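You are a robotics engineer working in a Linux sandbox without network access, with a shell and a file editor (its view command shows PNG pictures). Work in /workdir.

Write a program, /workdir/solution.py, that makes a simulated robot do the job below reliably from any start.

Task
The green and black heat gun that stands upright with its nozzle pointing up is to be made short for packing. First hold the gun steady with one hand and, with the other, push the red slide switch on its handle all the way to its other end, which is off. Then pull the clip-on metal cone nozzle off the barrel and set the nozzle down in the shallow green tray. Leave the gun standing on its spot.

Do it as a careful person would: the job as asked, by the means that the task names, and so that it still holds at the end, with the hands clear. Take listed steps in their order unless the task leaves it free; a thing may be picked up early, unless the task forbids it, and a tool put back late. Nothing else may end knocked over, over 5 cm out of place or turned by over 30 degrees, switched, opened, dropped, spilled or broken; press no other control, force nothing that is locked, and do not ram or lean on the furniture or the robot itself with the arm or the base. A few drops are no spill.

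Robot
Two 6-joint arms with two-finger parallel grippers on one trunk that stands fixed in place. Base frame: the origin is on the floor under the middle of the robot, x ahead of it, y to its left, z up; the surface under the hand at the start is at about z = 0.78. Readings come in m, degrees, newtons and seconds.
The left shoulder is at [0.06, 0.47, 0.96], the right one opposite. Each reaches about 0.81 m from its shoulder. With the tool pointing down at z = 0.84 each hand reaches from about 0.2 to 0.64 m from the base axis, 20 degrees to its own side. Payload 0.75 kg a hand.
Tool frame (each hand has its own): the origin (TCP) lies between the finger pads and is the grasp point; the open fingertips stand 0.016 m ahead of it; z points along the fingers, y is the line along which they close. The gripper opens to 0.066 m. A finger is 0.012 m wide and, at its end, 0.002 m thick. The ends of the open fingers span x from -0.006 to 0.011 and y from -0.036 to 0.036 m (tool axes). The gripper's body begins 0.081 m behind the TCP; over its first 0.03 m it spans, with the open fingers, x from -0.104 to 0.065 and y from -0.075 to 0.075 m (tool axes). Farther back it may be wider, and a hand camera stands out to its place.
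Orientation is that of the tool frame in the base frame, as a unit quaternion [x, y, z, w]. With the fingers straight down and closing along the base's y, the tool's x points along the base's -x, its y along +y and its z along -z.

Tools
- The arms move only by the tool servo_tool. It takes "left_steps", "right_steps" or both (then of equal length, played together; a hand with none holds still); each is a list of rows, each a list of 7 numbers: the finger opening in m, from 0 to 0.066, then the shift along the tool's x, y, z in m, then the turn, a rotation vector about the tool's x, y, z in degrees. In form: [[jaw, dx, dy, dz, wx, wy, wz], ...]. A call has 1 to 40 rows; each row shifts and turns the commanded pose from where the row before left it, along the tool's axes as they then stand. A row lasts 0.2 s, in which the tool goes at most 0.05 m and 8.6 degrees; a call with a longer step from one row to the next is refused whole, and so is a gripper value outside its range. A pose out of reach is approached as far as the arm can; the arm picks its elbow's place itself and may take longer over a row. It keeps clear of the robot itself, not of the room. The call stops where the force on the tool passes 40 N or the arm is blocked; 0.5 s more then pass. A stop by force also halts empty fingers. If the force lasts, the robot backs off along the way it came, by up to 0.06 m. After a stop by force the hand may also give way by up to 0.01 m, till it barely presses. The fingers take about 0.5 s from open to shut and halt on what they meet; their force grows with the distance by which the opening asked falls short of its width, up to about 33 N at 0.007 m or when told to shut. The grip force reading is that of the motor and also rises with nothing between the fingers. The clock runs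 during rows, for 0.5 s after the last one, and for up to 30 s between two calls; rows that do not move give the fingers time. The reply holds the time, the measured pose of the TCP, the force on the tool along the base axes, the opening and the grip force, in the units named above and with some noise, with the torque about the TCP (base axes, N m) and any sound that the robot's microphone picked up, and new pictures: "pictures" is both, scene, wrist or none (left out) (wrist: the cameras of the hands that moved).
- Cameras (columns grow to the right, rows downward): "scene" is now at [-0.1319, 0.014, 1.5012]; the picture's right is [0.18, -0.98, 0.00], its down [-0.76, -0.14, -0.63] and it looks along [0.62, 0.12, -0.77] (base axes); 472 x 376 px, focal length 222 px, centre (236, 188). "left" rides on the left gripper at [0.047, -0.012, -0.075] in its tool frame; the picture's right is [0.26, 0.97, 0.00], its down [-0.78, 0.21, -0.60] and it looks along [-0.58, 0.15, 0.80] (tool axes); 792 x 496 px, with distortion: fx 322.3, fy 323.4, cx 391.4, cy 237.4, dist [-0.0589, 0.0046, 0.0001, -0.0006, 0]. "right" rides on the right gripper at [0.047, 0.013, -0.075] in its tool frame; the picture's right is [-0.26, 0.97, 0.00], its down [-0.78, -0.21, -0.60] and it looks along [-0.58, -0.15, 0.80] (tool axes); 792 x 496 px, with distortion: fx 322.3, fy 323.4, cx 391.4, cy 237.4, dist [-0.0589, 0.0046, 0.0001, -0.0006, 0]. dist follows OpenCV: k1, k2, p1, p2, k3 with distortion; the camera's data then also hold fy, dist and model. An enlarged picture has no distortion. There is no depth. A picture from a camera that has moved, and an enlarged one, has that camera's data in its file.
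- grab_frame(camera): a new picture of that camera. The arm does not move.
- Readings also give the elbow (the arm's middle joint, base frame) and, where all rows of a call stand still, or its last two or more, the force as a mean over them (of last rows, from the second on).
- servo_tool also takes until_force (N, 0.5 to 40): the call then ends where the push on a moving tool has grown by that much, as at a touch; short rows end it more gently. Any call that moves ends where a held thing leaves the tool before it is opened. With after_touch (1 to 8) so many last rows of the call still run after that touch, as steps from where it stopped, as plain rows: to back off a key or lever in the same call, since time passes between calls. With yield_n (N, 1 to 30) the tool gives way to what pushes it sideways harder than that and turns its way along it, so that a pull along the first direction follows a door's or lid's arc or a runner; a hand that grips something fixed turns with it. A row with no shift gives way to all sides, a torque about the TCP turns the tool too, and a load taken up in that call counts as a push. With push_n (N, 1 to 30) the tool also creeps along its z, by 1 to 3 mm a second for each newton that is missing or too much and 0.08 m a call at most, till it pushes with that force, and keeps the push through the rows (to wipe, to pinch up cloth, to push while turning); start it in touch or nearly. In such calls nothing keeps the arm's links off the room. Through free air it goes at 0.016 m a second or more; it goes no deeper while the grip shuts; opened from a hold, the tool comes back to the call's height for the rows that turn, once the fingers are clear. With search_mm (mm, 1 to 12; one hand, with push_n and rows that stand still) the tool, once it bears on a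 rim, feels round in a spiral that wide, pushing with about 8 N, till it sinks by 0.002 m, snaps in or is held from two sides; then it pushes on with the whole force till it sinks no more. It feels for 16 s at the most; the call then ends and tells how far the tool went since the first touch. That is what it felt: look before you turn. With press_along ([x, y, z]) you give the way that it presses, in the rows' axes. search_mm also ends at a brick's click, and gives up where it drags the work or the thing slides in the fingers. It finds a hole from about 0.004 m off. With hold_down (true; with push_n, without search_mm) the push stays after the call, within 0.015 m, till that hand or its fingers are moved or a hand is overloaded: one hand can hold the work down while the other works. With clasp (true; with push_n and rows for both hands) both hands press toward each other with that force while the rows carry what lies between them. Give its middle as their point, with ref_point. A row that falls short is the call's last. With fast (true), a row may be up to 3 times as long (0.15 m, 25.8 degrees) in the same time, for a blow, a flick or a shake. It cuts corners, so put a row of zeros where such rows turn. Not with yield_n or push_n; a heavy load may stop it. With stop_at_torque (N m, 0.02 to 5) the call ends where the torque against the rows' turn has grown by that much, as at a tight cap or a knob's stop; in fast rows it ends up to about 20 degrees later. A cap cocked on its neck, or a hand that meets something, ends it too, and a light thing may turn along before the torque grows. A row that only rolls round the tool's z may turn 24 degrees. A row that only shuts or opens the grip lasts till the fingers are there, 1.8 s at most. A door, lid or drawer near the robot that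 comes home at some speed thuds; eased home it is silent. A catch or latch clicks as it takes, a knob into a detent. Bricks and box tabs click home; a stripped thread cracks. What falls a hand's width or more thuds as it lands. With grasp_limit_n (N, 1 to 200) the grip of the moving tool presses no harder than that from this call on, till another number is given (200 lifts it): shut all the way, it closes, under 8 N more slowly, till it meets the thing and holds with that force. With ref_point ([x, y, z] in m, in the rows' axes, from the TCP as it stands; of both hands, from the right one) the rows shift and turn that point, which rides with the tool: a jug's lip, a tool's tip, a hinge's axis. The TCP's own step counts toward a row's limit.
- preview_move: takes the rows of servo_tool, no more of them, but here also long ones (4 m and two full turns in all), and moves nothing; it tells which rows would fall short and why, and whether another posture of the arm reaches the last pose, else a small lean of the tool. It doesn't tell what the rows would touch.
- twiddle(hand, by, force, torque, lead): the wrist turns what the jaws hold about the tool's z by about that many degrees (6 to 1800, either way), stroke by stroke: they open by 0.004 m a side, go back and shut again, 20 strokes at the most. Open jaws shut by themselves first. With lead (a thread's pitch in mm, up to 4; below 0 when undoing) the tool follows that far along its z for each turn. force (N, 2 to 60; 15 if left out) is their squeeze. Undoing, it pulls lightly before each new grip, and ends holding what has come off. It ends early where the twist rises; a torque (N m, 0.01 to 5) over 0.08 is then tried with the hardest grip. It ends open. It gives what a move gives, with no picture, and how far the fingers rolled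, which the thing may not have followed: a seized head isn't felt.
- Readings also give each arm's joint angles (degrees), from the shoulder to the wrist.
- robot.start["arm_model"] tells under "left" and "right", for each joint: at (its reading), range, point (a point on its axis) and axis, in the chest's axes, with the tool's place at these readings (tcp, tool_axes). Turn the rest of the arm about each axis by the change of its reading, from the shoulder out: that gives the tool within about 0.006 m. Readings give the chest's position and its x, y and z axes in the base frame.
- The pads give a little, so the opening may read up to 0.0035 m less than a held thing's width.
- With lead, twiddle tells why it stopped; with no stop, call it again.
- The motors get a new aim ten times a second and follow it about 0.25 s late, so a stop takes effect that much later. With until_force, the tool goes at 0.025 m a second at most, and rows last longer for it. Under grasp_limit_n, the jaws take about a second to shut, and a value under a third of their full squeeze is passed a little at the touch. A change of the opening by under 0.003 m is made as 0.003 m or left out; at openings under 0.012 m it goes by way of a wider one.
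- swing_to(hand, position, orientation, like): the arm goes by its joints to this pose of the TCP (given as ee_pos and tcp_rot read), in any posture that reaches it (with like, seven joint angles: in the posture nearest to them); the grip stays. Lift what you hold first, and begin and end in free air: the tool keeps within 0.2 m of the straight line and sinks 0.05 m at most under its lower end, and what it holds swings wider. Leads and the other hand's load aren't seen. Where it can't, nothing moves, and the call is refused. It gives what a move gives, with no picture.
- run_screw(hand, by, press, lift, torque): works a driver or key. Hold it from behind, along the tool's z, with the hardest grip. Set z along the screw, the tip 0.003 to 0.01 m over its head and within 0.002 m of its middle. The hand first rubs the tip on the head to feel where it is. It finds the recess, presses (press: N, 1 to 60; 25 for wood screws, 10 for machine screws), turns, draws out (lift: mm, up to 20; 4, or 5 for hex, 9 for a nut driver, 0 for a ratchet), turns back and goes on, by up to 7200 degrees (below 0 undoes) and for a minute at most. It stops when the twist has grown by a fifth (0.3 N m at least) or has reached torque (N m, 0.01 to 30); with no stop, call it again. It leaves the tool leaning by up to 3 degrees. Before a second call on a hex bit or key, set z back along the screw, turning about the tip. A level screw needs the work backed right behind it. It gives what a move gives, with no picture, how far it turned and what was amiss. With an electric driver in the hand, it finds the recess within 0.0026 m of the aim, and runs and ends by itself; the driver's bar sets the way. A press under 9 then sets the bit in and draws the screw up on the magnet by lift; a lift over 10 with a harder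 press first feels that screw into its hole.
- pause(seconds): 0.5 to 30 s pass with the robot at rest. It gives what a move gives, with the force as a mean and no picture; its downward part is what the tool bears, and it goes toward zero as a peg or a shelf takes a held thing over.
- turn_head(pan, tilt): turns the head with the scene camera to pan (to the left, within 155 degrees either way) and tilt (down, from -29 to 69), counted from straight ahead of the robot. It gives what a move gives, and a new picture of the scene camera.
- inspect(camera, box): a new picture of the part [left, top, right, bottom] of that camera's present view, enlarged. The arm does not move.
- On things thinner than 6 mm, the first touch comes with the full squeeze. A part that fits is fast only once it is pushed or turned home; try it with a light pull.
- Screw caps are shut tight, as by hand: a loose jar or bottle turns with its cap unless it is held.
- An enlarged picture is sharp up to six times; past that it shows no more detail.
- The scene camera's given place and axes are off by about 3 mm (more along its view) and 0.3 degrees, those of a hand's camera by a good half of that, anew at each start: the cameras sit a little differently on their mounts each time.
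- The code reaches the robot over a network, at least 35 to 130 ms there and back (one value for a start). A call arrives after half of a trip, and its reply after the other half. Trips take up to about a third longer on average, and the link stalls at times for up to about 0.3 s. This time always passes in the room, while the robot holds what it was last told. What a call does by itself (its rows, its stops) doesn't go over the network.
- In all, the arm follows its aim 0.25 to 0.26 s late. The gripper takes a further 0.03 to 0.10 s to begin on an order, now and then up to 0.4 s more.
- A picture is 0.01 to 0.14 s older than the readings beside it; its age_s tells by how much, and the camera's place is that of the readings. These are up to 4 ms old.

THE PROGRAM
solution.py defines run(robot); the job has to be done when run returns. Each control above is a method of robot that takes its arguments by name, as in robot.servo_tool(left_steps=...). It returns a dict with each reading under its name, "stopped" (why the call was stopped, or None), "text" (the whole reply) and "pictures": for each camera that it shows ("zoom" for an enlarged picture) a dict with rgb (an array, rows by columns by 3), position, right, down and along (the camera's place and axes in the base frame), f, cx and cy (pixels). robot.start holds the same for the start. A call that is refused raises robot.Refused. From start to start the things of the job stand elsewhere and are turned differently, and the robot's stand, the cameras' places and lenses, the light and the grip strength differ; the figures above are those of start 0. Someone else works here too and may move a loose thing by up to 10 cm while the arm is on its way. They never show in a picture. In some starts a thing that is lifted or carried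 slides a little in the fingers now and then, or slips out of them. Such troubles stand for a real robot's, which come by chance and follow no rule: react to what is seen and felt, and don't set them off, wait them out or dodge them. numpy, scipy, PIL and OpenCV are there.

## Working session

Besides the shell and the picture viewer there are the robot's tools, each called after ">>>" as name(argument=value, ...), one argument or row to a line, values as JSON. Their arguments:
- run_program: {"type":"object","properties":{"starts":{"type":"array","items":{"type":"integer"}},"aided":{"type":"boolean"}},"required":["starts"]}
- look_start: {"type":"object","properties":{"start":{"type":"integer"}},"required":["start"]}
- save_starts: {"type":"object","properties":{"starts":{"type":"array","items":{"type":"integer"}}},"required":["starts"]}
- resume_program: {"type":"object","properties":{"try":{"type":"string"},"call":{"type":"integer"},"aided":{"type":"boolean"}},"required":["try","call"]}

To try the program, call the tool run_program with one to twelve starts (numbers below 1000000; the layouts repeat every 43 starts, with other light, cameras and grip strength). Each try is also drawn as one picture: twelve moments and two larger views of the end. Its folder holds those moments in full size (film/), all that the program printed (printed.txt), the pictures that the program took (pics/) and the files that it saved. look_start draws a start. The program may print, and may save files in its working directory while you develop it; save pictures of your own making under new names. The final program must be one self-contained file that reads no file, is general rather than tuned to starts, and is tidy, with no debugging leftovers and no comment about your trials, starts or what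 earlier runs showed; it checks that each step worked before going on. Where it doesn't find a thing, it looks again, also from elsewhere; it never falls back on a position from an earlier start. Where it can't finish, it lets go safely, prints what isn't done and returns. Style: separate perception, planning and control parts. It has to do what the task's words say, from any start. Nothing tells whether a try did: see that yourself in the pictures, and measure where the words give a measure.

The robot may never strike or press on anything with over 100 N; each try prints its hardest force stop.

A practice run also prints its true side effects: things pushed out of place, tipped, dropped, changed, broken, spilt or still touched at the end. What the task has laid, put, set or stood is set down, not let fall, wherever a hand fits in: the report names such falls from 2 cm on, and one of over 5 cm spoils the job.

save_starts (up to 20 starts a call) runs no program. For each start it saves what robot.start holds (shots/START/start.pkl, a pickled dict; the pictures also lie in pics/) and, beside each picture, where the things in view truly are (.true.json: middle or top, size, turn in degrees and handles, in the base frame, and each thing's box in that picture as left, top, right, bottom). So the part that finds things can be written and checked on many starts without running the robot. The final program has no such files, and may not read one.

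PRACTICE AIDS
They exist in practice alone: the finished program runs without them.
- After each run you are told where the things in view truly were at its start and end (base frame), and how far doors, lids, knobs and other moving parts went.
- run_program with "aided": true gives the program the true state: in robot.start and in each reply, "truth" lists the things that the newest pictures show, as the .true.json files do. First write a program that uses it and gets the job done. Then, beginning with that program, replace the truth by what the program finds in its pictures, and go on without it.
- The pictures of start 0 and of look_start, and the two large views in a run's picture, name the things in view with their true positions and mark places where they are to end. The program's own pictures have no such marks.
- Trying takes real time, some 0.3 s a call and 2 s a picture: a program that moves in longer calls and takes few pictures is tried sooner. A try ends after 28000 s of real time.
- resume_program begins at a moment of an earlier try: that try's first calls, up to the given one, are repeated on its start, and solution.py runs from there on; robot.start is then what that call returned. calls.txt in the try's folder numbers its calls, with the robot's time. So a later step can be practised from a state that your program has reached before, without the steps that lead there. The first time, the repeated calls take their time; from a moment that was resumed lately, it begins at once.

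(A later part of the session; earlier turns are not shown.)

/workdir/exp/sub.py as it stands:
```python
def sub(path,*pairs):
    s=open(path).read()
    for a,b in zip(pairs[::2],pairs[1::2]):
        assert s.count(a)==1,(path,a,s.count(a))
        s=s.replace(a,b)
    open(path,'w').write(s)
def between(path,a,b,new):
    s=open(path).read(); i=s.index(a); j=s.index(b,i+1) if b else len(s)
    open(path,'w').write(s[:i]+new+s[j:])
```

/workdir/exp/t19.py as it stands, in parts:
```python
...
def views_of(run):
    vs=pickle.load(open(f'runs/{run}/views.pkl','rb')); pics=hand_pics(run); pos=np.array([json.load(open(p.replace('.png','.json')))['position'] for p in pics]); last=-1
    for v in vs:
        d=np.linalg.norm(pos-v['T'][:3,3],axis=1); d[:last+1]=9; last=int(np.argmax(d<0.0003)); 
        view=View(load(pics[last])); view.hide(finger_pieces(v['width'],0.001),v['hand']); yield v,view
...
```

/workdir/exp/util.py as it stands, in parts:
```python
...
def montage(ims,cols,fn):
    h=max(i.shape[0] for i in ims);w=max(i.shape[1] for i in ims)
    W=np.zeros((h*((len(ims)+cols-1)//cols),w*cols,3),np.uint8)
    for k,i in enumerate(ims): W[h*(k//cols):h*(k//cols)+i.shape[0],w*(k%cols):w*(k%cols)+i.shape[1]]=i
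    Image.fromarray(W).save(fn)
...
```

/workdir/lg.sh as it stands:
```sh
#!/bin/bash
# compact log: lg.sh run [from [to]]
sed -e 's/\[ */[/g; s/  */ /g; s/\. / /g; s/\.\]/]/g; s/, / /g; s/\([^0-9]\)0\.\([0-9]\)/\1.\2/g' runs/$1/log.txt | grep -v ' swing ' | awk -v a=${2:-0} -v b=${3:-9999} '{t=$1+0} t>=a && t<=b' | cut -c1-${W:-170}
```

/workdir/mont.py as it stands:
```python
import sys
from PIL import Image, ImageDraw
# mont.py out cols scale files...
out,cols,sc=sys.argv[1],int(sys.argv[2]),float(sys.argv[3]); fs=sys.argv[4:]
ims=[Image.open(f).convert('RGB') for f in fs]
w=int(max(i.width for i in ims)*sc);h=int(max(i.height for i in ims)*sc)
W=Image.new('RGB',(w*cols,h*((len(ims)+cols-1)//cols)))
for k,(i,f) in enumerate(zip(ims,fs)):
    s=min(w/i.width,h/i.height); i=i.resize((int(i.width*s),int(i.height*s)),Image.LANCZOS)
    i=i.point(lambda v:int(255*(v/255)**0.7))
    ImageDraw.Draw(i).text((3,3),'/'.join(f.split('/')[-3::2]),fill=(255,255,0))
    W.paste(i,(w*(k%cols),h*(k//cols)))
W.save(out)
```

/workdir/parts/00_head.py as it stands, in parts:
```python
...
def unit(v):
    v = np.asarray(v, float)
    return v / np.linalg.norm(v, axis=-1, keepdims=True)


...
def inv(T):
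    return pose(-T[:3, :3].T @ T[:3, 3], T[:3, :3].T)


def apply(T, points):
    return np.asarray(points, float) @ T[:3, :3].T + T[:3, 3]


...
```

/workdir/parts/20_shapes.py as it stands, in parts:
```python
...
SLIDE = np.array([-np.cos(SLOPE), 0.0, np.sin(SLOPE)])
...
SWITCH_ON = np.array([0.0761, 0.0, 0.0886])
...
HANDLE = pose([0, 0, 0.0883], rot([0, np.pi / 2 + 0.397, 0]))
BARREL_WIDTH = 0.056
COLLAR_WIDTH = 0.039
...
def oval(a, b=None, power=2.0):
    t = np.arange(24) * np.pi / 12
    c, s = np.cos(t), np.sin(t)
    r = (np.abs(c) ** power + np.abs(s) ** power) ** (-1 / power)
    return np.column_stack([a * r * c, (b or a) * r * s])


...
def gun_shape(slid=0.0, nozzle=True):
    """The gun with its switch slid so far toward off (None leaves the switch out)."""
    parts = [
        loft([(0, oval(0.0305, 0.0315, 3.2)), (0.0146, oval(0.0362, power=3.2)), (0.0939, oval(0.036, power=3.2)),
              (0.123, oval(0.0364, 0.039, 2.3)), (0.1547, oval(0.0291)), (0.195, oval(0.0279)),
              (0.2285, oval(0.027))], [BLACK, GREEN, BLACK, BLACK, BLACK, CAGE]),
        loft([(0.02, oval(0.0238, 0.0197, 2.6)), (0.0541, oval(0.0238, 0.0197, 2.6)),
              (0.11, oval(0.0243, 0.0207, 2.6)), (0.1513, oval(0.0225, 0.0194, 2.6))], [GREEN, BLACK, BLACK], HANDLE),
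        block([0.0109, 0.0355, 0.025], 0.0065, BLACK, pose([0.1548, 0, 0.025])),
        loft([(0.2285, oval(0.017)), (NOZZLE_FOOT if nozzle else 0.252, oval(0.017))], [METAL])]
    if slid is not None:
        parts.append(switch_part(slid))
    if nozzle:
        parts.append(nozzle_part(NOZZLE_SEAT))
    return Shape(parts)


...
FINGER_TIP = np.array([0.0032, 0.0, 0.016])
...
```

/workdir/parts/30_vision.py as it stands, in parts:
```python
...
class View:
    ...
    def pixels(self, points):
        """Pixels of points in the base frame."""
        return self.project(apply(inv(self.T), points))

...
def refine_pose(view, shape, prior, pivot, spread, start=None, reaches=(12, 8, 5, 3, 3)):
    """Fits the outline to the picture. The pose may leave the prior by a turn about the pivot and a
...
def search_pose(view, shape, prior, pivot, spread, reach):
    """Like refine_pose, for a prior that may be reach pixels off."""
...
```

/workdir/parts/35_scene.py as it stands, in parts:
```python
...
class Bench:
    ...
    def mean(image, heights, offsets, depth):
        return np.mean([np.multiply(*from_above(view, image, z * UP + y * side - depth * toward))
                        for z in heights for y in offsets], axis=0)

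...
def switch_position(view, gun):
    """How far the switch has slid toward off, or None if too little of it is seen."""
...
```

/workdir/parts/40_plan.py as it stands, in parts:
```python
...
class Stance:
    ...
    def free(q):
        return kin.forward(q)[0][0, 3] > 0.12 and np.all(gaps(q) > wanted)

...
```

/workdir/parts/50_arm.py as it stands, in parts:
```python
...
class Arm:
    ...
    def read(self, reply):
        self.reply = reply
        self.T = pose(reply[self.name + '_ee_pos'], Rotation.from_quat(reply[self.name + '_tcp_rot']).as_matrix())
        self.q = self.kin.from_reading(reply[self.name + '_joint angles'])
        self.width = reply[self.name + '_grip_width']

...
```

```bash
cd /workdir; ./lg.sh 024_start5 | grep -v 'ov [0-9]* [lr] .[4-9].*F \[[^]]*\] *$' | head -120; ls runs/024_start5 | head -30
```

```text
 .0 clear_hands call None
 3.9 survey call 2
 4.9 scene ov 1 .74 191 [.4575 -.1478] yaw 192.9 g[.436 -.087 .906] y-167.0 t0 sw.016 n[.451 -.15 1.046] t0
 4.9 switch_off call 4
 4.9 clear_hands call 4
 4.9 approach right .2(az99 p12 r0) q[17 32 95 85 76 -126]
 10.9 grip right .066 .066 .1 g[.436 -.087 .906] y-167.0 t0 sw.016 n[.451 -.15 1.046] t0
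 26.2 arrived call 25 g[.437 -.086 .906] y-167.0 t0 sw.016 n[.451 -.149 1.046] t0
 27.6 grip right .0 .0588 26.5 g[.439 -.086 .906] y-167.0 t1 sw.016 n[.455 -.149 1.047] t1
 28.9 press right [-0 -0 -16] z .9687 [-1 6 23] .0588 g[.431 -.089 .906] y-165.0 t1 sw.016 n[.447 -.152 1.047] t1
 28.9 scene ov 9 .73 171 [.4552 -.1496] yaw 194.9 g[.431 -.089 .906] y-165.0 t1 sw.016 n[.447 -.152 1.047] t1
 28.9 approach left .1(az-30 p25 r80) q[66 44 80 82 -32 -144]
 35.7 grip left .0 .0 20.8 g[.43 -.089 .906] y-164.0 t1 sw.016 n[.446 -.152 1.047] t1
 49.5 arrived call 50 g[.43 -.089 .906] y-164.0 t1 sw.016 n[.446 -.152 1.047] t1
 50.8 ov 16 l .91 81 1 [.2 -.3 -.1] [-0 .2 .1] F [-8 15 4] g[.43 -.089 .906] y-164.0 t1 sw.016 n[.446 -.152 1.047] t1
 52.1 ov 17 l .89 72 1 [-.2 -.1 -.2] [-0 .1 -.1] F [-6 15 4] g[.43 -.089 .906] y-164.0 t1 sw.016 n[.446 -.152 1.047] t1
 53.4 ov 18 l .90 61 1 [-.1 -.2 .2] [-.1 0 .1] F [-6 16 5] g[.43 -.089 .906] y-164.0 t1 sw.016 n[.446 -.152 1.047] t1
 54.6 ov 19 l .86 59 1 [0 -.5 .2] [-.1 -0 -.1] F [-9 21 4] g[.43 -.089 .906] y-164.0 t1 sw.0158 n[.446 -.152 1.047] t1
 54.6 force 2
 55.9 ov 20 l .88 59 1 [0 .2 -.7] [-0 0 .1] F [-8 20 4] g[.43 -.09 .906] y-164.0 t1 sw.0157 n[.446 -.153 1.047] t1
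 55.9 force 5
 57.2 ov 21 l .80 55 1 [.2 -.6 -.1] [-0 -0 -0] F [-7 18 5] g[.43 -.09 .906] y-164.0 t0 sw.0144 n[.447 -.153 1.047] t0
 57.2 force 5
 58.5 ov 22 l .86 57 1 [-.1 -.6 .3] [-.1 -0 -.1] F [-8 19 3] g[.43 -.091 .906] y-164.0 t0 sw.0125 n[.447 -.153 1.047] t0
 58.5 force 7
 59.8 ! 65 servo_tool None click
 59.8 ov 23 l .81 56 1 [.4 -.8 .9] [-.2 -.1 -.1] F [-1 5 -6] g[.43 -.091 .906] y-164.0 t0 sw.0079 n[.447 -.153 1.047] t0
 59.8 force 7
 61.0 ov 24 l .83 55 1 [-.2 -.7 .1] [0 -0 -.1] F [-9 20 4] g[.43 -.091 .906] y-164.0 t0 sw.0055 n[.447 -.153 1.047] t0
 61.0 force 7
 62.3 ov 25 l .74 52 1 [0 -1.9 .9] [-.1 -0 -.2] F [-7 17 3] g[.43 -.091 .906] y-164.0 t0 sw.0012 n[.447 -.153 1.047] t0
 62.3 force 7
 63.6 ! 71 servo_tool None click
 63.6 ov 26 l .70 63 1 [.3 -.8 .6] [.3 -.4 .2] F [-9 20 -1] g[.431 -.091 .906] y-165.0 t0 sw-.0 n[.448 -.154 1.047] t0
 63.6 force 10
 64.9 ov 27 l .74 60 1 [.1 -1.3 -.7] [-.1 0 -0 ] F [-10 24 3] g[.431 -.092 .906] y-165.0 t0 sw-.0 n[.448 -.155 1.046] t0
 64.9 pushed .0155
 68.9 switch seen .0155 g[.431 -.092 .906] y-165.0 t0 sw.0 n[.448 -.155 1.047] t0
 68.9 pull_nozzle call 77
 68.9 approach left 3.2(az-72 p-0 r0) q[52 43 58 -62 -23 60]
 73.9 grip left .066 .066 .1 g[.431 -.092 .906] y-165.0 t0 sw.0 n[.448 -.155 1.047] t0
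 86.5 arrived call 96 g[.431 -.092 .906] y-165.0 t0 sw.0 n[.448 -.155 1.047] t0
 88.0 grip left .0 .0388 26.8 g[.431 -.092 .906] y-165.0 t0 sw.0 n[.448 -.155 1.047] t0
 89.3 press left [0 0 10] z 1.0330 [5 -6 -6] .0388 g[.431 -.092 .906] y-165.0 t0 sw.0 n[.448 -.155 1.047] t1
 90.7 press left [0 0 12] z 1.0341 [2 -1 -8] .0388 g[.431 -.092 .906] y-165.0 t0 sw.0 n[.449 -.155 1.048] t2
 92.0 press left [0 0 14] z 1.0346 [5 -3 -10] .0388 g[.431 -.093 .906] y-165.0 t0 sw.0 n[.449 -.155 1.048] t2
 93.4 press left [0 0 16] z 1.0355 [-2 1 -17] .0388 g[.431 -.093 .906] y-165.0 t0 sw.0 n[.449 -.155 1.049] t3
 95.0 press left [0 0 18] z 1.0403 [7 -9 -17] .0388 g[.431 -.093 .906] y-165.0 t0 sw.0 n[.449 -.154 1.054] t4
 96.3 ! 103 servo_tool None pop
 96.3 press left [0 0 20] z 1.0831 [3 -5 -10] .0388 g[.43 -.093 .906] y-165.0 t0 sw.0 n[.446 -.149 1.098] t6
 97.3 press left [0 0 0] z 1.0831 [8 -11 -3] .0388 g[.43 -.093 .906] y-165.0 t0 sw.0 n[.447 -.149 1.098] t6
 98.2 press right [-0 -0 -16] z .9682 [-1 5 23] .0592 g[.425 -.094 .907] y-163.0 t1 sw.0 n[.447 -.149 1.098] t6
102.2 lay_nozzle call 107
102.2 laying 2.0 2.0(az7 p80 r180) q[25 24 110 -9 38 -141]
118.7 touched True [.4548 .3038 .812 ] .0388 g[.424 -.094 .907] y-163.0 t1 sw.0 n[.436 .303 .803] t96
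119.6 press left [0 0 0] z .8123 [-2 1 1] .0388 g[.424 -.094 .907] y-163.0 t1 sw.0 n[.437 .302 .803] t96
121.0 grip left .066 .0656 .0 g[.424 -.094 .907] y-163.0 t1 sw.0 n[.439 .302 .799] t109
123.2 clear_hands call 125
126.9 press right [0 0 0] z .9686 [-1 2 -2] .0592 g[.424 -.094 .907] y-163.0 t1 sw.0 n[.439 .302 .799] t109
128.3 grip right .066 .066 .0 g[.426 -.094 .906] y-163.0 t0 sw.0 n[.439 .302 .799] t109
133.5 survey call 130
134.6 scene ov 35 .70 152 [.4524 -.1534] yaw 196.9 g[.426 -.094 .906] y-163.0 t0 sw.0 n[.439 .302 .799] t109
134.6 clear_hands call 132
134.6 find_nozzle call 132
134.6 nozzle ov 36 .19 21 [.5605 .369 .7954] [.6381 -.731 -.2419] g[.426 -.094 .906] y-163.0 t0 sw.0 n[.439 .302 .799] t109
134.6 nozzle ov 37 .22 25 [.3217 .3475 .7954] [-.5197 -.8195 -.2418] g[.426 -.094 .906] y-163.0 t0 sw.0 n[.439 .302 .799] t109
134.6 nozzle ov 38 .18 19 [.5428 .2441 .7954] [-.8514 -.4655 -.2419] g[.426 -.094 .906] y-163.0 t0 sw.0 n[.439 .302 .799] t109
134.6 nozzle ov 39 .15 16 [.6252 -.3959 .7954] [-.3136 -.9183 -.2416] g[.426 -.094 .906] y-163.0 t0 sw.0 n[.439 .302 .799] t109
134.6 nozzle ov 40 .23 25 [.5466 -.5015 .7954] [-.2739 -.9308 -.2419] g[.426 -.094 .906] y-163.0 t0 sw.0 n[.439 .302 .799] t109
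134.6 nozzle ov 41 .12 13 [.6292 -.4843 .7954] [.957 .1603 -.2417] g[.426 -.094 .906] y-163.0 t0 sw.0 n[.439 .302 .799] t109
134.6 nozzle ov 42 .22 24 [.5426 .2441 .7954] [-.8534 -.4616 -.2419] g[.426 -.094 .906] y-163.0 t0 sw.0 n[.439 .302 .799] t109
134.6 nozzle ov 43 .20 22 [.327 .2385 .7954] [.3021 .9221 -.242 ] g[.426 -.094 .906] y-163.0 t0 sw.0 n[.439 .302 .799] t109
134.6 nozzle ov 44 .24 23 [.6265 -.1269 .7954] [-.3566 -.9024 -.2419] g[.426 -.094 .906] y-163.0 t0 sw.0 n[.439 .302 .799] t109
134.6 nozzle ov 45 .14 19 [.4378 -.6511 .7954] [-.2466 .9384 -.2421] g[.426 -.094 .906] y-163.0 t0 sw.0 n[.439 .302 .799] t109
134.6 nozzle ov 46 .19 21 [.3506 -.4262 .7954] [-.3539 -.9035 -.2418] g[.426 -.094 .906] y-163.0 t0 sw.0 n[.439 .302 .799] t109
134.6 nozzle ov 47 .13 14 [.609 -.4444 .7954] [.4042 .8822 -.2416] g[.426 -.094 .906] y-163.0 t0 sw.0 n[.439 .302 .799] t109
134.6 nozzle ov 48 .18 20 [.5299 .3829 .7954] [-.9696 -.0378 -.2419] g[.426 -.094 .906] y-163.0 t0 sw.0 n[.439 .302 .799] t109
134.6 nozzle ov 49 .17 18 [.543 .2442 .7954] [-.8517 -.4649 -.2419] g[.426 -.094 .906] y-163.0 t0 sw.0 n[.439 .302 .799] t109
134.6 nozzle ov 50 .20 22 [.3233 .3411 .7954] [-.0803 .967 -.2418] g[.426 -.094 .906] y-163.0 t0 sw.0 n[.439 .302 .799] t109
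134.6 nozzle ov 51 .11 16 [.6283 .7248 .7954] [.8883 -.3904 -.2417] g[.426 -.094 .906] y-163.0 t0 sw.0 n[.439 .302 .799] t109
134.6 nozzle ov 52 .12 19 [.629 .8583 .7954] [.8626 -.4444 -.2418] g[.426 -.094 .906] y-163.0 t0 sw.0 n[.439 .302 .799] t109
134.6 nozzle ov 53 .14 19 [.6383 .6684 .7954] [.1048 -.9646 -.2422] g[.426 -.094 .906] y-163.0 t0 sw.0 n[.439 .302 .799] t109
134.6 TROUBLE the nozzle is not in sight g[.426 -.094 .906] y-163.0 t0 sw.0 n[.439 .302 .799] t109
134.6 clear_hands call 156
134.6 survey call 156
145.1 scene ov 54 .68 148 [.4524 -.1534] yaw 196.9 g[.426 -.094 .906] y-163.0 t0 sw.0 n[.439 .302 .799] t109
145.1 clear_hands call 158
145.1 find_nozzle call 158
145.1 nozzle ov 55 .19 22 [.5299 .383 .7954] [-.9699 -.0291 -.2418] g[.426 -.094 .906] y-163.0 t0 sw.0 n[.439 .302 .799] t109
145.1 nozzle ov 56 .20 23 [.3222 .3476 .7954] [-.4993 -.832 -.2419] g[.426 -.094 .906] y-163.0 t0 sw.0 n[.439 .302 .799] t109
145.1 nozzle ov 57 .17 18 [.5429 .2442 .7954] [-.8818 -.4049 -.2419] g[.426 -.094 .906] y-163.0 t0 sw.0 n[.439 .302 .799] t109
145.1 nozzle ov 58 .17 18 [.6249 -.4011 .7954] [-.3578 -.9019 -.2419] g[.426 -.094 .906] y-163.0 t0 sw.0 n[.439 .302 .799] t109
145.1 nozzle ov 59 .17 18 [.5848 -.4822 .7954] [.8909 .3845 -.2419] g[.426 -.094 .906] y-163.0 t0 sw.0 n[.439 .302 .799] t109
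145.1 nozzle ov 60 .16 18 [.3506 -.4152 .7954] [-.3834 -.8913 -.2419] g[.426 -.094 .906] y-163.0 t0 sw.0 n[.439 .302 .799] t109
145.1 nozzle ov 61 .23 25 [.5426 .2443 .7954] [-.8695 -.4305 -.242 ] g[.426 -.094 .906] y-163.0 t0 sw.0 n[.439 .302 .799] t109
145.1 nozzle ov 62 .17 18 [.3315 .2394 .7954] [-.1879 .9519 -.2418] g[.426 -.094 .906] y-163.0 t0 sw.0 n[.439 .302 .799] t109
145.1 nozzle ov 63 .22 21 [.6264 -.1269 .7954] [-.3629 -.8999 -.242 ] g[.426 -.094 .906] y-163.0 t0 sw.0 n[.439 .302 .799] t109
145.1 nozzle ov 64 .15 20 [.4361 -.6529 .7954] [-.3359 .9103 -.242 ] g[.426 -.094 .906] y-163.0 t0 sw.0 n[.439 .302 .799] t109
145.1 nozzle ov 65 .16 17 [.6093 -.4434 .7954] [.3839 .8911 -.2418] g[.426 -.094 .906] y-163.0 t0 sw.0 n[.439 .302 .799] t109
145.1 nozzle ov 66 .15 17 [.3507 -.4145 .7954] [-.3755 -.8947 -.2418] g[.426 -.094 .906] y-163.0 t0 sw.0 n[.439 .302 .799] t109
145.1 nozzle ov 67 .17 20 [.5293 .3875 .7954] [-.9488 .2031 -.2418] g[.426 -.094 .906] y-163.0 t0 sw.0 n[.439 .302 .799] t109
145.1 nozzle ov 68 .17 18 [.6036 .2317 .7954] [.8494 -.4691 -.2416] g[.426 -.094 .906] y-163.0 t0 sw.0 n[.439 .302 .799] t109
145.1 nozzle ov 69 .19 20 [.322 .2811 .7954] [.5902 -.7702 -.2419] g[.426 -.094 .906] y-163.0 t0 sw.0 n[.439 .302 .799] t109
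145.1 nozzle ov 70 .13 19 [.6374 .7289 .7954] [.1527 -.9582 -.2419] g[.426 -.094 .906] y-163.0 t0 sw.0 n[.439 .302 .799] t109
145.1 nozzle ov 71 .14 23 [.6188 .8631 .7954] [.3096 -.9196 -.2419] g[.426 -.094 .906] y-163.0 t0 sw.0 n[.439 .302 .799] t109
145.1 nozzle ov 72 .15 20 [.6261 .6562 .7954] [.7642 -.5979 -.2418] g[.426 -.094 .906] y-163.0 t0 sw.0 n[.439 .302 .799] t109
145.1 TROUBLE the nozzle is not in sight g[.426 -.094 .906] y-163.0 t0 sw.0 n[.439 .302 .799] t109
145.1 clear_hands call 182
145.1 survey call 182
155.7 scene ov 73 .70 151 [.4524 -.1535] yaw 196.9 g[.426 -.094 .906] y-163.0 t0 sw.0 n[.439 .302 .799] t109
155.7 clear_hands call 184
155.7 find_nozzle call 184
155.7 nozzle ov 74 .17 20 [.5293 .3876 .7954] [-.9483 .2054 -.2418] g[.426 -.094 .906] y-163.0 t0 sw.0 n[.439 .302 .799] t109
155.7 nozzle ov 75 .22 25 [.3215 .3475 .7954] [-.5218 -.8181 -.2418] g[.426 -.094 .906] y-163.0 t0 sw.0 n[.439 .302 .799] t109
155.7 nozzle ov 76 .17 18 [.5429 .2441 .7954] [-.8537 -.4612 -.2419] g[.426 -.094 .906] y-163.0 t0 sw.0 n[.439 .302 .799] t109
155.7 nozzle ov 77 .15 16 [.6246 -.4076 .7954] [-.3827 -.8917 -.2418] g[.426 -.094 .906] y-163.0 t0 sw.0 n[.439 .302 .799] t109
155.7 nozzle ov 78 .13 14 [.6295 -.4836 .7954] [.9511 .1919 -.242 ] g[.426 -.094 .906] y-163.0 t0 sw.0 n[.439 .302 .799] t109
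155.7 nozzle ov 79 .21 23 [.5461 -.5027 .7954] [-.3892 -.8889 -.2417] g[.426 -.094 .906] y-163.0 t0 sw.0 n[.439 .302 .799] t109
155.7 nozzle ov 80 .18 20 [.5429 .2427 .7954] [-.922 -.3023 -.2419] g[.426 -.094 .906] y-163.0 t0 sw.0 n[.439 .302 .799] t109
155.7 nozzle ov 81 .23 25 [.3273 .2384 .7954] [.2832 .9281 -.2418] g[.426 -.094 .906] y-163.0 t0 sw.0 n[.439 .302 .799] t109
calls.txt
film
film.png
log.txt
ov001.jpg
ov002.jpg
ov003.jpg
ov004.jpg
ov005.jpg
ov006.jpg
ov007.jpg
ov008.jpg
ov009.jpg
ov010.jpg
ov011.jpg
ov012.jpg
ov013.jpg
ov014.jpg
ov015.jpg
ov016.jpg
ov017.jpg
ov018.jpg
ov019.jpg
ov020.jpg
ov021.jpg
ov022.jpg
ov023.jpg
ov024.jpg
ov025.jpg
ov026.jpg
```

```bash
cd /workdir; python3 mont.py m1.png 3 0.66 runs/024_start14/ov0{10,12,15,16,19,20,22,28,29}.jpg
```

```text
(no output)
```

View /workdir/m1.png

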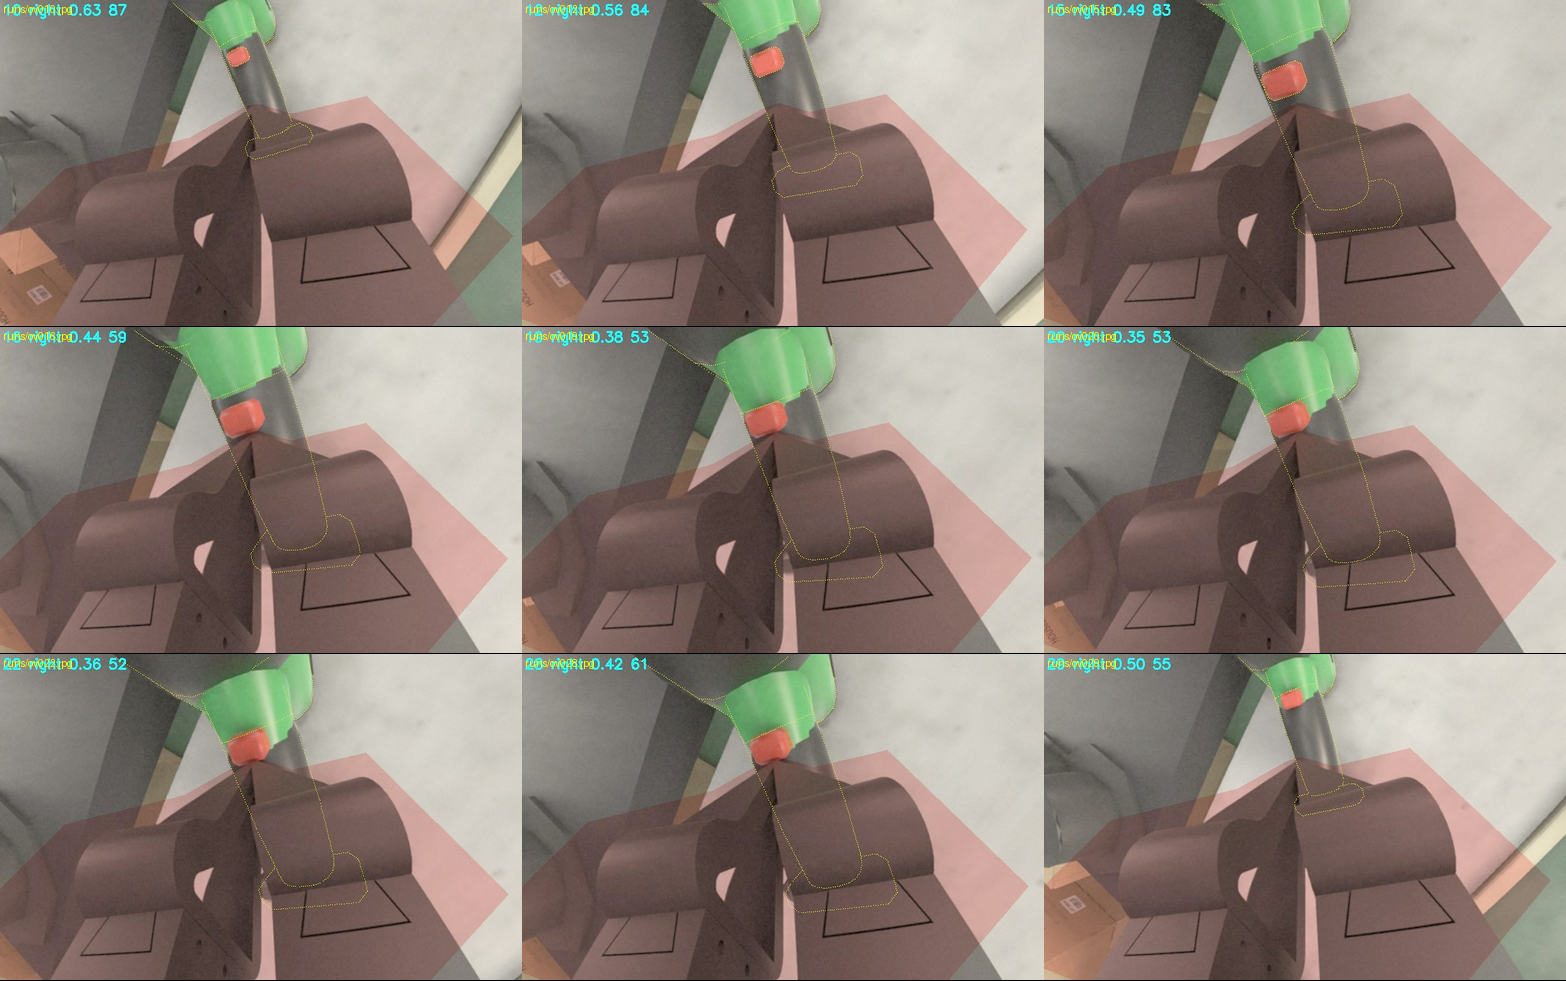

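```bash
cd /workdir; cat exp/lib.py exp/t19.py; ls runs/024_start14/pics | head -20; head -30 runs/024_start14/calls.txt; ls runs/*/views.pkl
```

```text
import glob,pickle,json,sys,os,time
_src=''.join(open(f).read() for f in sorted(glob.glob('/workdir/parts/*.py')))
exec(compile(_src,'parts','exec'))
exec(open('/workdir/exp/util.py').read())
exec(open('exp/lib.py').read())
def load(p):
    d=json.load(open(p.replace('.png','.json'))); d['rgb']=np.array(Image.open(p).convert('RGB')); return d
def hand_pics(run):
    return sorted(glob.glob(f'runs/{run}/pics/*_left.png')+glob.glob(f'runs/{run}/pics/*_right.png'))
def views_of(run):
    vs=pickle.load(open(f'runs/{run}/views.pkl','rb')); pics=hand_pics(run); pos=np.array([json.load(open(p.replace('.png','.json')))['position'] for p in pics]); last=-1
    for v in vs:
        d=np.linalg.norm(pos-v['T'][:3,3],axis=1); d[:last+1]=9; last=int(np.argmax(d<0.0003)); 
        view=View(load(pics[last])); view.hide(finger_pieces(v['width'],0.001),v['hand']); yield v,view
if __name__=='__main__':
  ims=[]
  for run in sys.argv[1:]:
    for v,view in views_of(run):
        if abs(apply(inv(v['prior']),v['hand'][:3,3])[2]-0.28)<0.06 and v['name']=='left':
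            piv=v['hand'][:3,3]
            f=search_pose(view,SEATED_NOZZLE,v['prior'],piv,[0.05]*3+[0.012]*3,75 if v['first'] else 30)
            c=[0,0,.244]; print(run,v['n'],v['first'],'%.2f'%f.share,f.support,np.round(1000*(apply(f.place,c)-apply(v['place'],c)),1),np.round(np.degrees(f.place[:2,2]),1),np.round(np.degrees(v['place'][:2,2]),1))
            ims.append(overlay(view,SEATED_NOZZLE,f.place)[0:330,230:560])
  montage(ims[:20],5,'m1.png')
000_left.json
000_left.png
000_right.json
000_right.png
000_scene.json
000_scene.png
003_scene.json
003_scene.png
004_zoom.json
004_zoom.png
010_left.json
010_left.png
015_left.json
015_left.png
021_left.json
021_left.png
023_left.json
023_left.png
029_left.json
029_left.png
1 0.9 s swing_to
2 2.4 s swing_to
3 3.5 s turn_head
4 3.9 s inspect
5 8.5 s swing_to
6 10.7 s swing_to
7 12.0 s swing_to
8 13.2 s servo_tool
9 13.3 s grab_frame
10 15.1 s servo_tool
11 16.0 s servo_tool
12 17.0 s servo_tool
13 17.1 s grab_frame
14 18.5 s servo_tool
15 19.5 s servo_tool
16 20.5 s servo_tool
17 21.4 s servo_tool
18 21.5 s grab_frame
19 22.8 s servo_tool
20 22.8 s grab_frame
21 24.3 s servo_tool
22 25.2 s servo_tool
23 26.2 s servo_tool
24 27.2 s servo_tool
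25 27.3 s grab_frame
26 28.3 s servo_tool
27 29.3 s servo_tool
28 30.2 s servo_tool
29 31.2 s servo_tool
30 31.3 s grab_frame
runs/016_start0/views.pkl
runs/017_start0/views.pkl
runs/018_start0/views.pkl
runs/023_start0/views.pkl
runs/023_start4/views.pkl
runs/024_start14/views.pkl
runs/024_start4/views.pkl
runs/024_start5/views.pkl
```

```bash
cd /workdir; cat > exp/t25.py <<'E'
exec(open('exp/t19.py').read().split("if __name__")[0])
# unwrap the handle: rows = z along the handle, columns = angle
ims=[]
zs=np.arange(0.03,0.10,0.0002); th=np.radians(np.arange(0,360,1.0))
c,s=np.cos(th),np.sin(th); r=(abs(c)**2.6+abs(s)**2.6)**(-1/2.6)
P=np.stack([np.broadcast_to(0.0238*r*c,(len(zs),len(th))),np.broadcast_to(0.0197*r*s,(len(zs),len(th))),np.broadcast_to(zs[:,None],(len(zs),len(th)))],-1)
N=np.stack([np.broadcast_to(c,P.shape[:2]),np.broadcast_to(s,P.shape[:2]),0*P[...,0]],-1)
for run in ['018_start0','023_start4','024_start4','024_start5','024_start14']:
    got=0
    for v,view in views_of(run):
        if v['noz'] or v['width']>0.01 or v['slid']>0: continue
        got+=1
        if got not in (2,4): continue
        W=apply(v['place']@HANDLE,P); n=N@(v['place']@HANDLE)[:3,:3].T
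        px=view.pixels(W); im=cv2.remap(view.rgb,np.float32(px),None,cv2.INTER_LINEAR)
        vis=(np.sum(n*unit(view.T[:3,3]-W),-1)>0.1)&view.free(px)
        im=(255*(np.clip(im,0,255)/255)**0.7*vis[...,None]).astype(np.uint8)
        for z in np.arange(0.04,0.1,0.01): im[int((z-0.03)/0.0002),::6]=(255,255,0)
        im[int((0.0541-0.03)/0.0002),::2]=(0,255,255)
        for a in (90,180,270): im[::6,a]=(255,255,0)
        cv2.putText(im,run+' '+str(v['n']),(2,340),0,0.5,(255,255,255),1); ims.append(im)
montage(ims,5,'m1.png')
E
python3 exp/t25.py
```

```text
(no output)
```

View /workdir/m1.png

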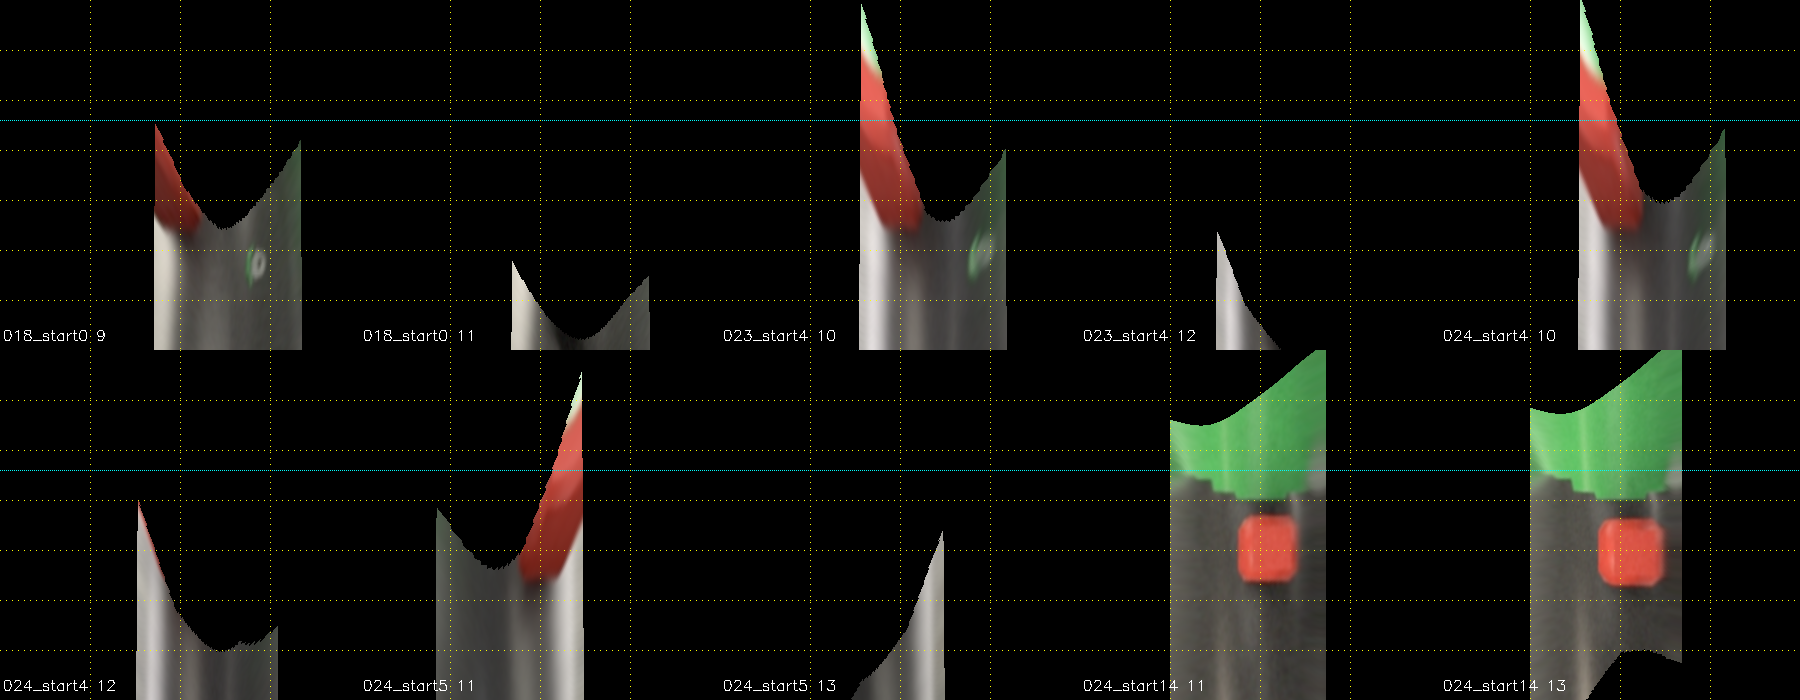

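```bash
cd /workdir; cat > exp/t25.py <<'E'
exec(open('exp/t19.py').read().split("if __name__")[0])
ims=[]
zs=np.arange(0.02,0.09,0.0002); th=np.radians(np.arange(0,360,1.0))
c,s=np.cos(th),np.sin(th); r=(abs(c)**2.6+abs(s)**2.6)**(-1/2.6)
P=np.stack([np.broadcast_to(0.0238*r*c,(len(zs),len(th))),np.broadcast_to(0.0197*r*s,(len(zs),len(th))),np.broadcast_to(zs[:,None],(len(zs),len(th)))],-1)
N=np.stack([np.broadcast_to(c,P.shape[:2]),np.broadcast_to(s,P.shape[:2]),0*P[...,0]],-1)
out=[]
for run in ['018_start0','023_start4','024_start4','024_start5','024_start14']:
    last=None
    for v,view in views_of(run):
        if v['noz']: continue
        W=apply(v['place']@HANDLE,P); n=N@(v['place']@HANDLE)[:3,:3].T
        px=view.pixels(W); vis=(np.sum(n*unit(view.T[:3,3]-W),-1)>0.1)&view.free(px)
        if vis[120:200].mean()<0.3 or not v['first']: continue
        im=cv2.remap(view.rgb,np.float32(px),None,cv2.INTER_LINEAR)
        im=(255*(np.clip(im,0,255)/255)**0.7*vis[...,None]).astype(np.uint8)
        for z in np.arange(0.03,0.09,0.01): im[int((z-0.02)/0.0002),::6]=(255,255,0)
        im[int((0.0541-0.02)/0.0002),::2]=(0,255,255)
        for a in (90,180,270): im[::6,a]=(255,255,0)
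        cv2.putText(im,run+' '+str(v['n']),(2,340),0,0.5,(255,255,255),1); ims.append(im)
print(len(ims)); montage(ims[:15],5,'m1.png')
E
python3 exp/t25.py
```

```text
5
```

View /workdir/m1.png

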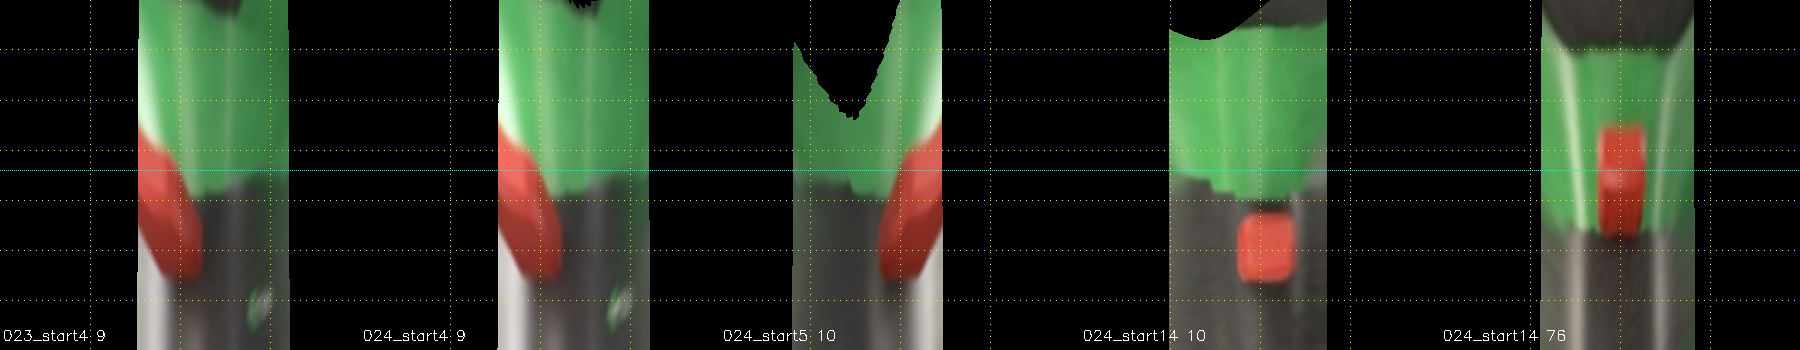

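```bash
cd /workdir
python3 - <<'E'
exec(open('exp/sub.py').read())
sub('parts/20_shapes.py',"(0.0541, oval(0.0238, 0.0197, 2.6)),","(GRIP_BORDER, oval(0.0238, 0.0197, 2.6)),",
"BARREL_WIDTH = 0.056","GRIP_BORDER = 0.0545 + 0.005 * np.minimum(np.cos(np.arange(24) * np.pi / 12), 0) ** 2\nBARREL_WIDTH = 0.056")
E
ls runs/024_start5/pics | grep zoom.png | sed -n 3,6p; ls runs/024_start14/pics | grep zoom.png | tail -n +6 | head -5;  ls runs/024_start4/pics | grep zoom.png; grep -n find_nozzle runs/024_start14/log.txt | head -2
```

```text
155_zoom.png
156_zoom.png
157_zoom.png
158_zoom.png
376_zoom.png
377_zoom.png
378_zoom.png
379_zoom.png
380_zoom.png
004_zoom.png
033_zoom.png
119_zoom.png
184_zoom.png
185_zoom.png
186_zoom.png
187_zoom.png
188_zoom.png
189_zoom.png
190_zoom.png
191_zoom.png
192_zoom.png
228:335.0 find_nozzle call 338
250:345.6 find_nozzle call 362
```

```bash
cd /workdir; ls runs/024_start14/pics | grep zoom.png | sed -n 1,4p; python3 mont.py m1.png 3 1.0 runs/024_start5/pics/$(ls runs/024_start5/pics | grep zoom.png | sed -n 3p) runs/024_start14/pics/$(ls runs/024_start14/pics | grep zoom.png | sed -n 4p) runs/024_start4/pics/185_zoom.png runs/024_start4/pics/186_zoom.png runs/024_start4/pics/187_zoom.png runs/023_start0/pics/286_zoom.png; ls runs/024_start5/pics | grep zoom.png | wc -l;  ls runs/024_start5/pics | grep zoom.png | head -5
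```

```text
004_zoom.png
039_zoom.png
223_zoom.png
250_zoom.png
127
004_zoom.png
033_zoom.png
155_zoom.png
156_zoom.png
157_zoom.png
```

View /workdir/m1.png

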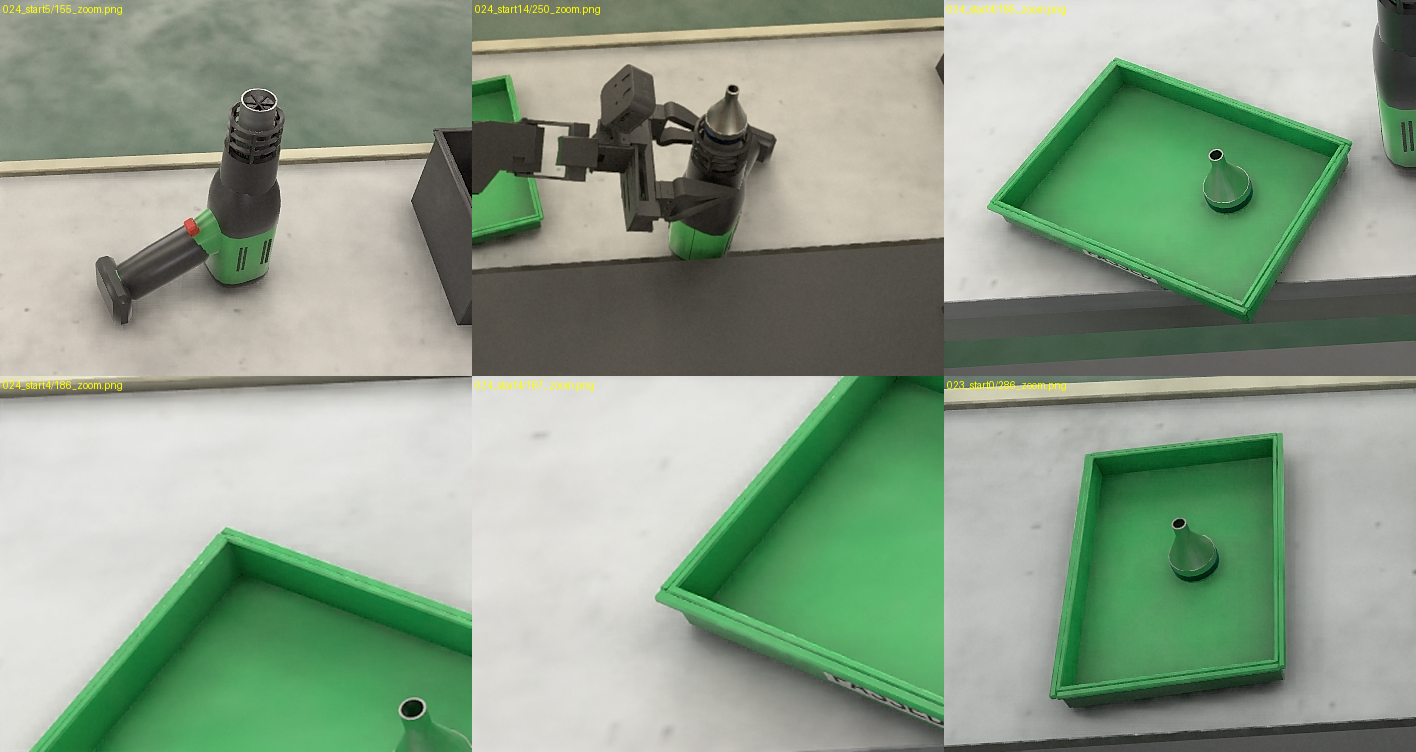

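```bash
cd /workdir; cat exp/sub.py exp/util.py; sed -n '336,340p' runs/024_start14/calls.txt; tail -3 runs/024_start14/calls.txt; tail -2 runs/024_start14/log.txt | cut -c1-100; grep -c . runs/024_start14/calls.txt; grep -h click runs/0{18,23,24}*/log.txt | wc -l; grep -c click runs/0{18,23,24}*/log.txt; grep -i refus runs/0*/calls.txt | head -3
```

```text
def sub(path,*pairs):
    s=open(path).read()
    for a,b in zip(pairs[::2],pairs[1::2]):
        assert s.count(a)==1,(path,a,s.count(a))
        s=s.replace(a,b)
    open(path,'w').write(s)
def between(path,a,b,new):
    s=open(path).read(); i=s.index(a); j=s.index(b,i+1) if b else len(s)
    open(path,'w').write(s[:i]+new+s[j:])

np.set_printoptions(precision=4, suppress=True, linewidth=200)
from PIL import Image
def truth_of(reply):
    return {th['name']+('T' if 'top' in th else ''):th for th in reply.get('truth',[])}
def gun_truth(reply):
    tr=truth_of(reply); g=tr['standing heat gun']; yaw=np.radians(g['yaw']-90); R=rot([0,0,yaw])
    if 'clip-on cone nozzle' in tr: n=tr['clip-on cone nozzle']['centre']
    else: n=np.array(g['centre'])-0.065*R[:,0]
    return pose([n[0],n[1],0.78],R)
def tstr(reply):
    tr=truth_of(reply); g=tr.get('standing heat gun',{}); n=tr.get('clip-on cone nozzle',{})
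    return f"gun {g.get('centre')} y{g.get('yaw')} t{g.get('tilt')} sw {tr.get('standing heat gun switch',{}).get('now')} noz {n.get('centre')} t{n.get('tilt')}"
def overlay(view,shape,place,name=None):
    im=(255*(view.rgb/255.)**0.7).astype(np.uint8); im[view.cover<9]=im[view.cover<9]*[1,0.8,0.8]
    for u in view.pixels(apply(place,shape.outline(view,place,3)[0])): im[int(round(u[1])),int(round(u[0]))]=(255,255,0)
    if name: Image.fromarray(im).save(name)
    return im
def montage(ims,cols,fn):
    h=max(i.shape[0] for i in ims);w=max(i.shape[1] for i in ims)
    W=np.zeros((h*((len(ims)+cols-1)//cols),w*cols,3),np.uint8)
    for k,i in enumerate(ims): W[h*(k//cols):h*(k//cols)+i.shape[0],w*(k%cols):w*(k%cols)+i.shape[1]]=i
    Image.fromarray(W).save(fn)
def rep(a,tag,T=None):
    e='' if T is None else f'err {np.round(1000*(a.T[:3,3]-T[:3,3]),1)}'
    print(f'{tag:9s}{a.name[0]} t={a.reply["clock"]}',a.T[:3,3],e,'F',a.force,'w',a.width,a.reply[a.name+'_grip_force'],a.reply['stopped'] or '',tstr(a.reply))
336 333.9 s swing_to
337 335.0 s turn_head
338 335.3 s inspect
339 336.5 s inspect
340 336.7 s inspect
454 385.3 s inspect
455 385.8 s inspect
456 385.9 s inspect
377.0 clear_hands call 456
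377.0 end cpu 60 g[0.277, -0.158, 0.906] y61.0 t0 sw0.0 n[0.398, 0.175, 0.814] t0
456
12
runs/018_start0/log.txt:2
runs/023_start0/log.txt:2
runs/023_start4/log.txt:2
runs/024_start14/log.txt:2
runs/024_start4/log.txt:2
runs/024_start5/log.txt:2
```

```bash
cd /workdir; cat > exp/t26.py <<'E'
exec(open('exp/t19.py').read().split("if __name__")[0])
run='024_start14'; gun=None
for v,view in views_of(run):
    if v['name']!='right' or v['n']>30: continue
    sh=gun_shape(0.0,True) if v['n']<16 else gun_shape(None,True)
    prior=v['prior'] if gun is None else gun
    f=refine_pose(view,sh,prior,v['hand'][:3,3],[0.02]*3+[0.004]*3)
    if gun is None or f.share<0.42:
        g=search_pose(view,sh,prior,v['hand'][:3,3],[0.05]*3+[0.012]*3,75 if gun is None else 30); f=max([f,g],key=lambda f:f.share)
    gun=f.place
    tip=(apply(inv(gun)@v['hand'],FINGER_TIP)-SWITCH_ON)@SLIDE+0.006
    print(v['n'],'%.2f'%f.share,f.support,'tip %.4f'%tip,switch_position(view,gun))
E
python3 exp/t26.py
```

```text
10 0.67 93 tip -0.0301 0.0
11 0.70 96 tip -0.0245 0.0
12 0.57 85 tip -0.0185 0.0
13 0.57 92 tip -0.0159 0.0
14 0.53 93 tip -0.0119 0.0
15 0.55 95 tip -0.0122 0.0
16 0.48 65 tip -0.0079 0.0005
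17 0.44 61 tip -0.0057 0.0015000000000000005
18 0.40 56 tip -0.0022 0.005
19 0.38 55 tip 0.0007 0.007500000000000001
20 0.35 51 tip 0.0066 0.013500000000000002
21 0.36 54 tip 0.0088 0.0155
22 0.40 59 tip 0.0090 0.0155
23 0.37 55 tip 0.0092 0.0155
24 0.37 55 tip 0.0089 0.0155
25 0.41 59 tip 0.0094 0.0155
26 0.41 59 tip 0.0091 0.0155
27 0.37 53 tip 0.0094 0.0155
28 0.39 58 tip 0.0096 0.0155
29 0.58 63 tip -0.0076 0.014500000000000002
30 0.50 58 tip -0.0037 0.015000000000000003
```

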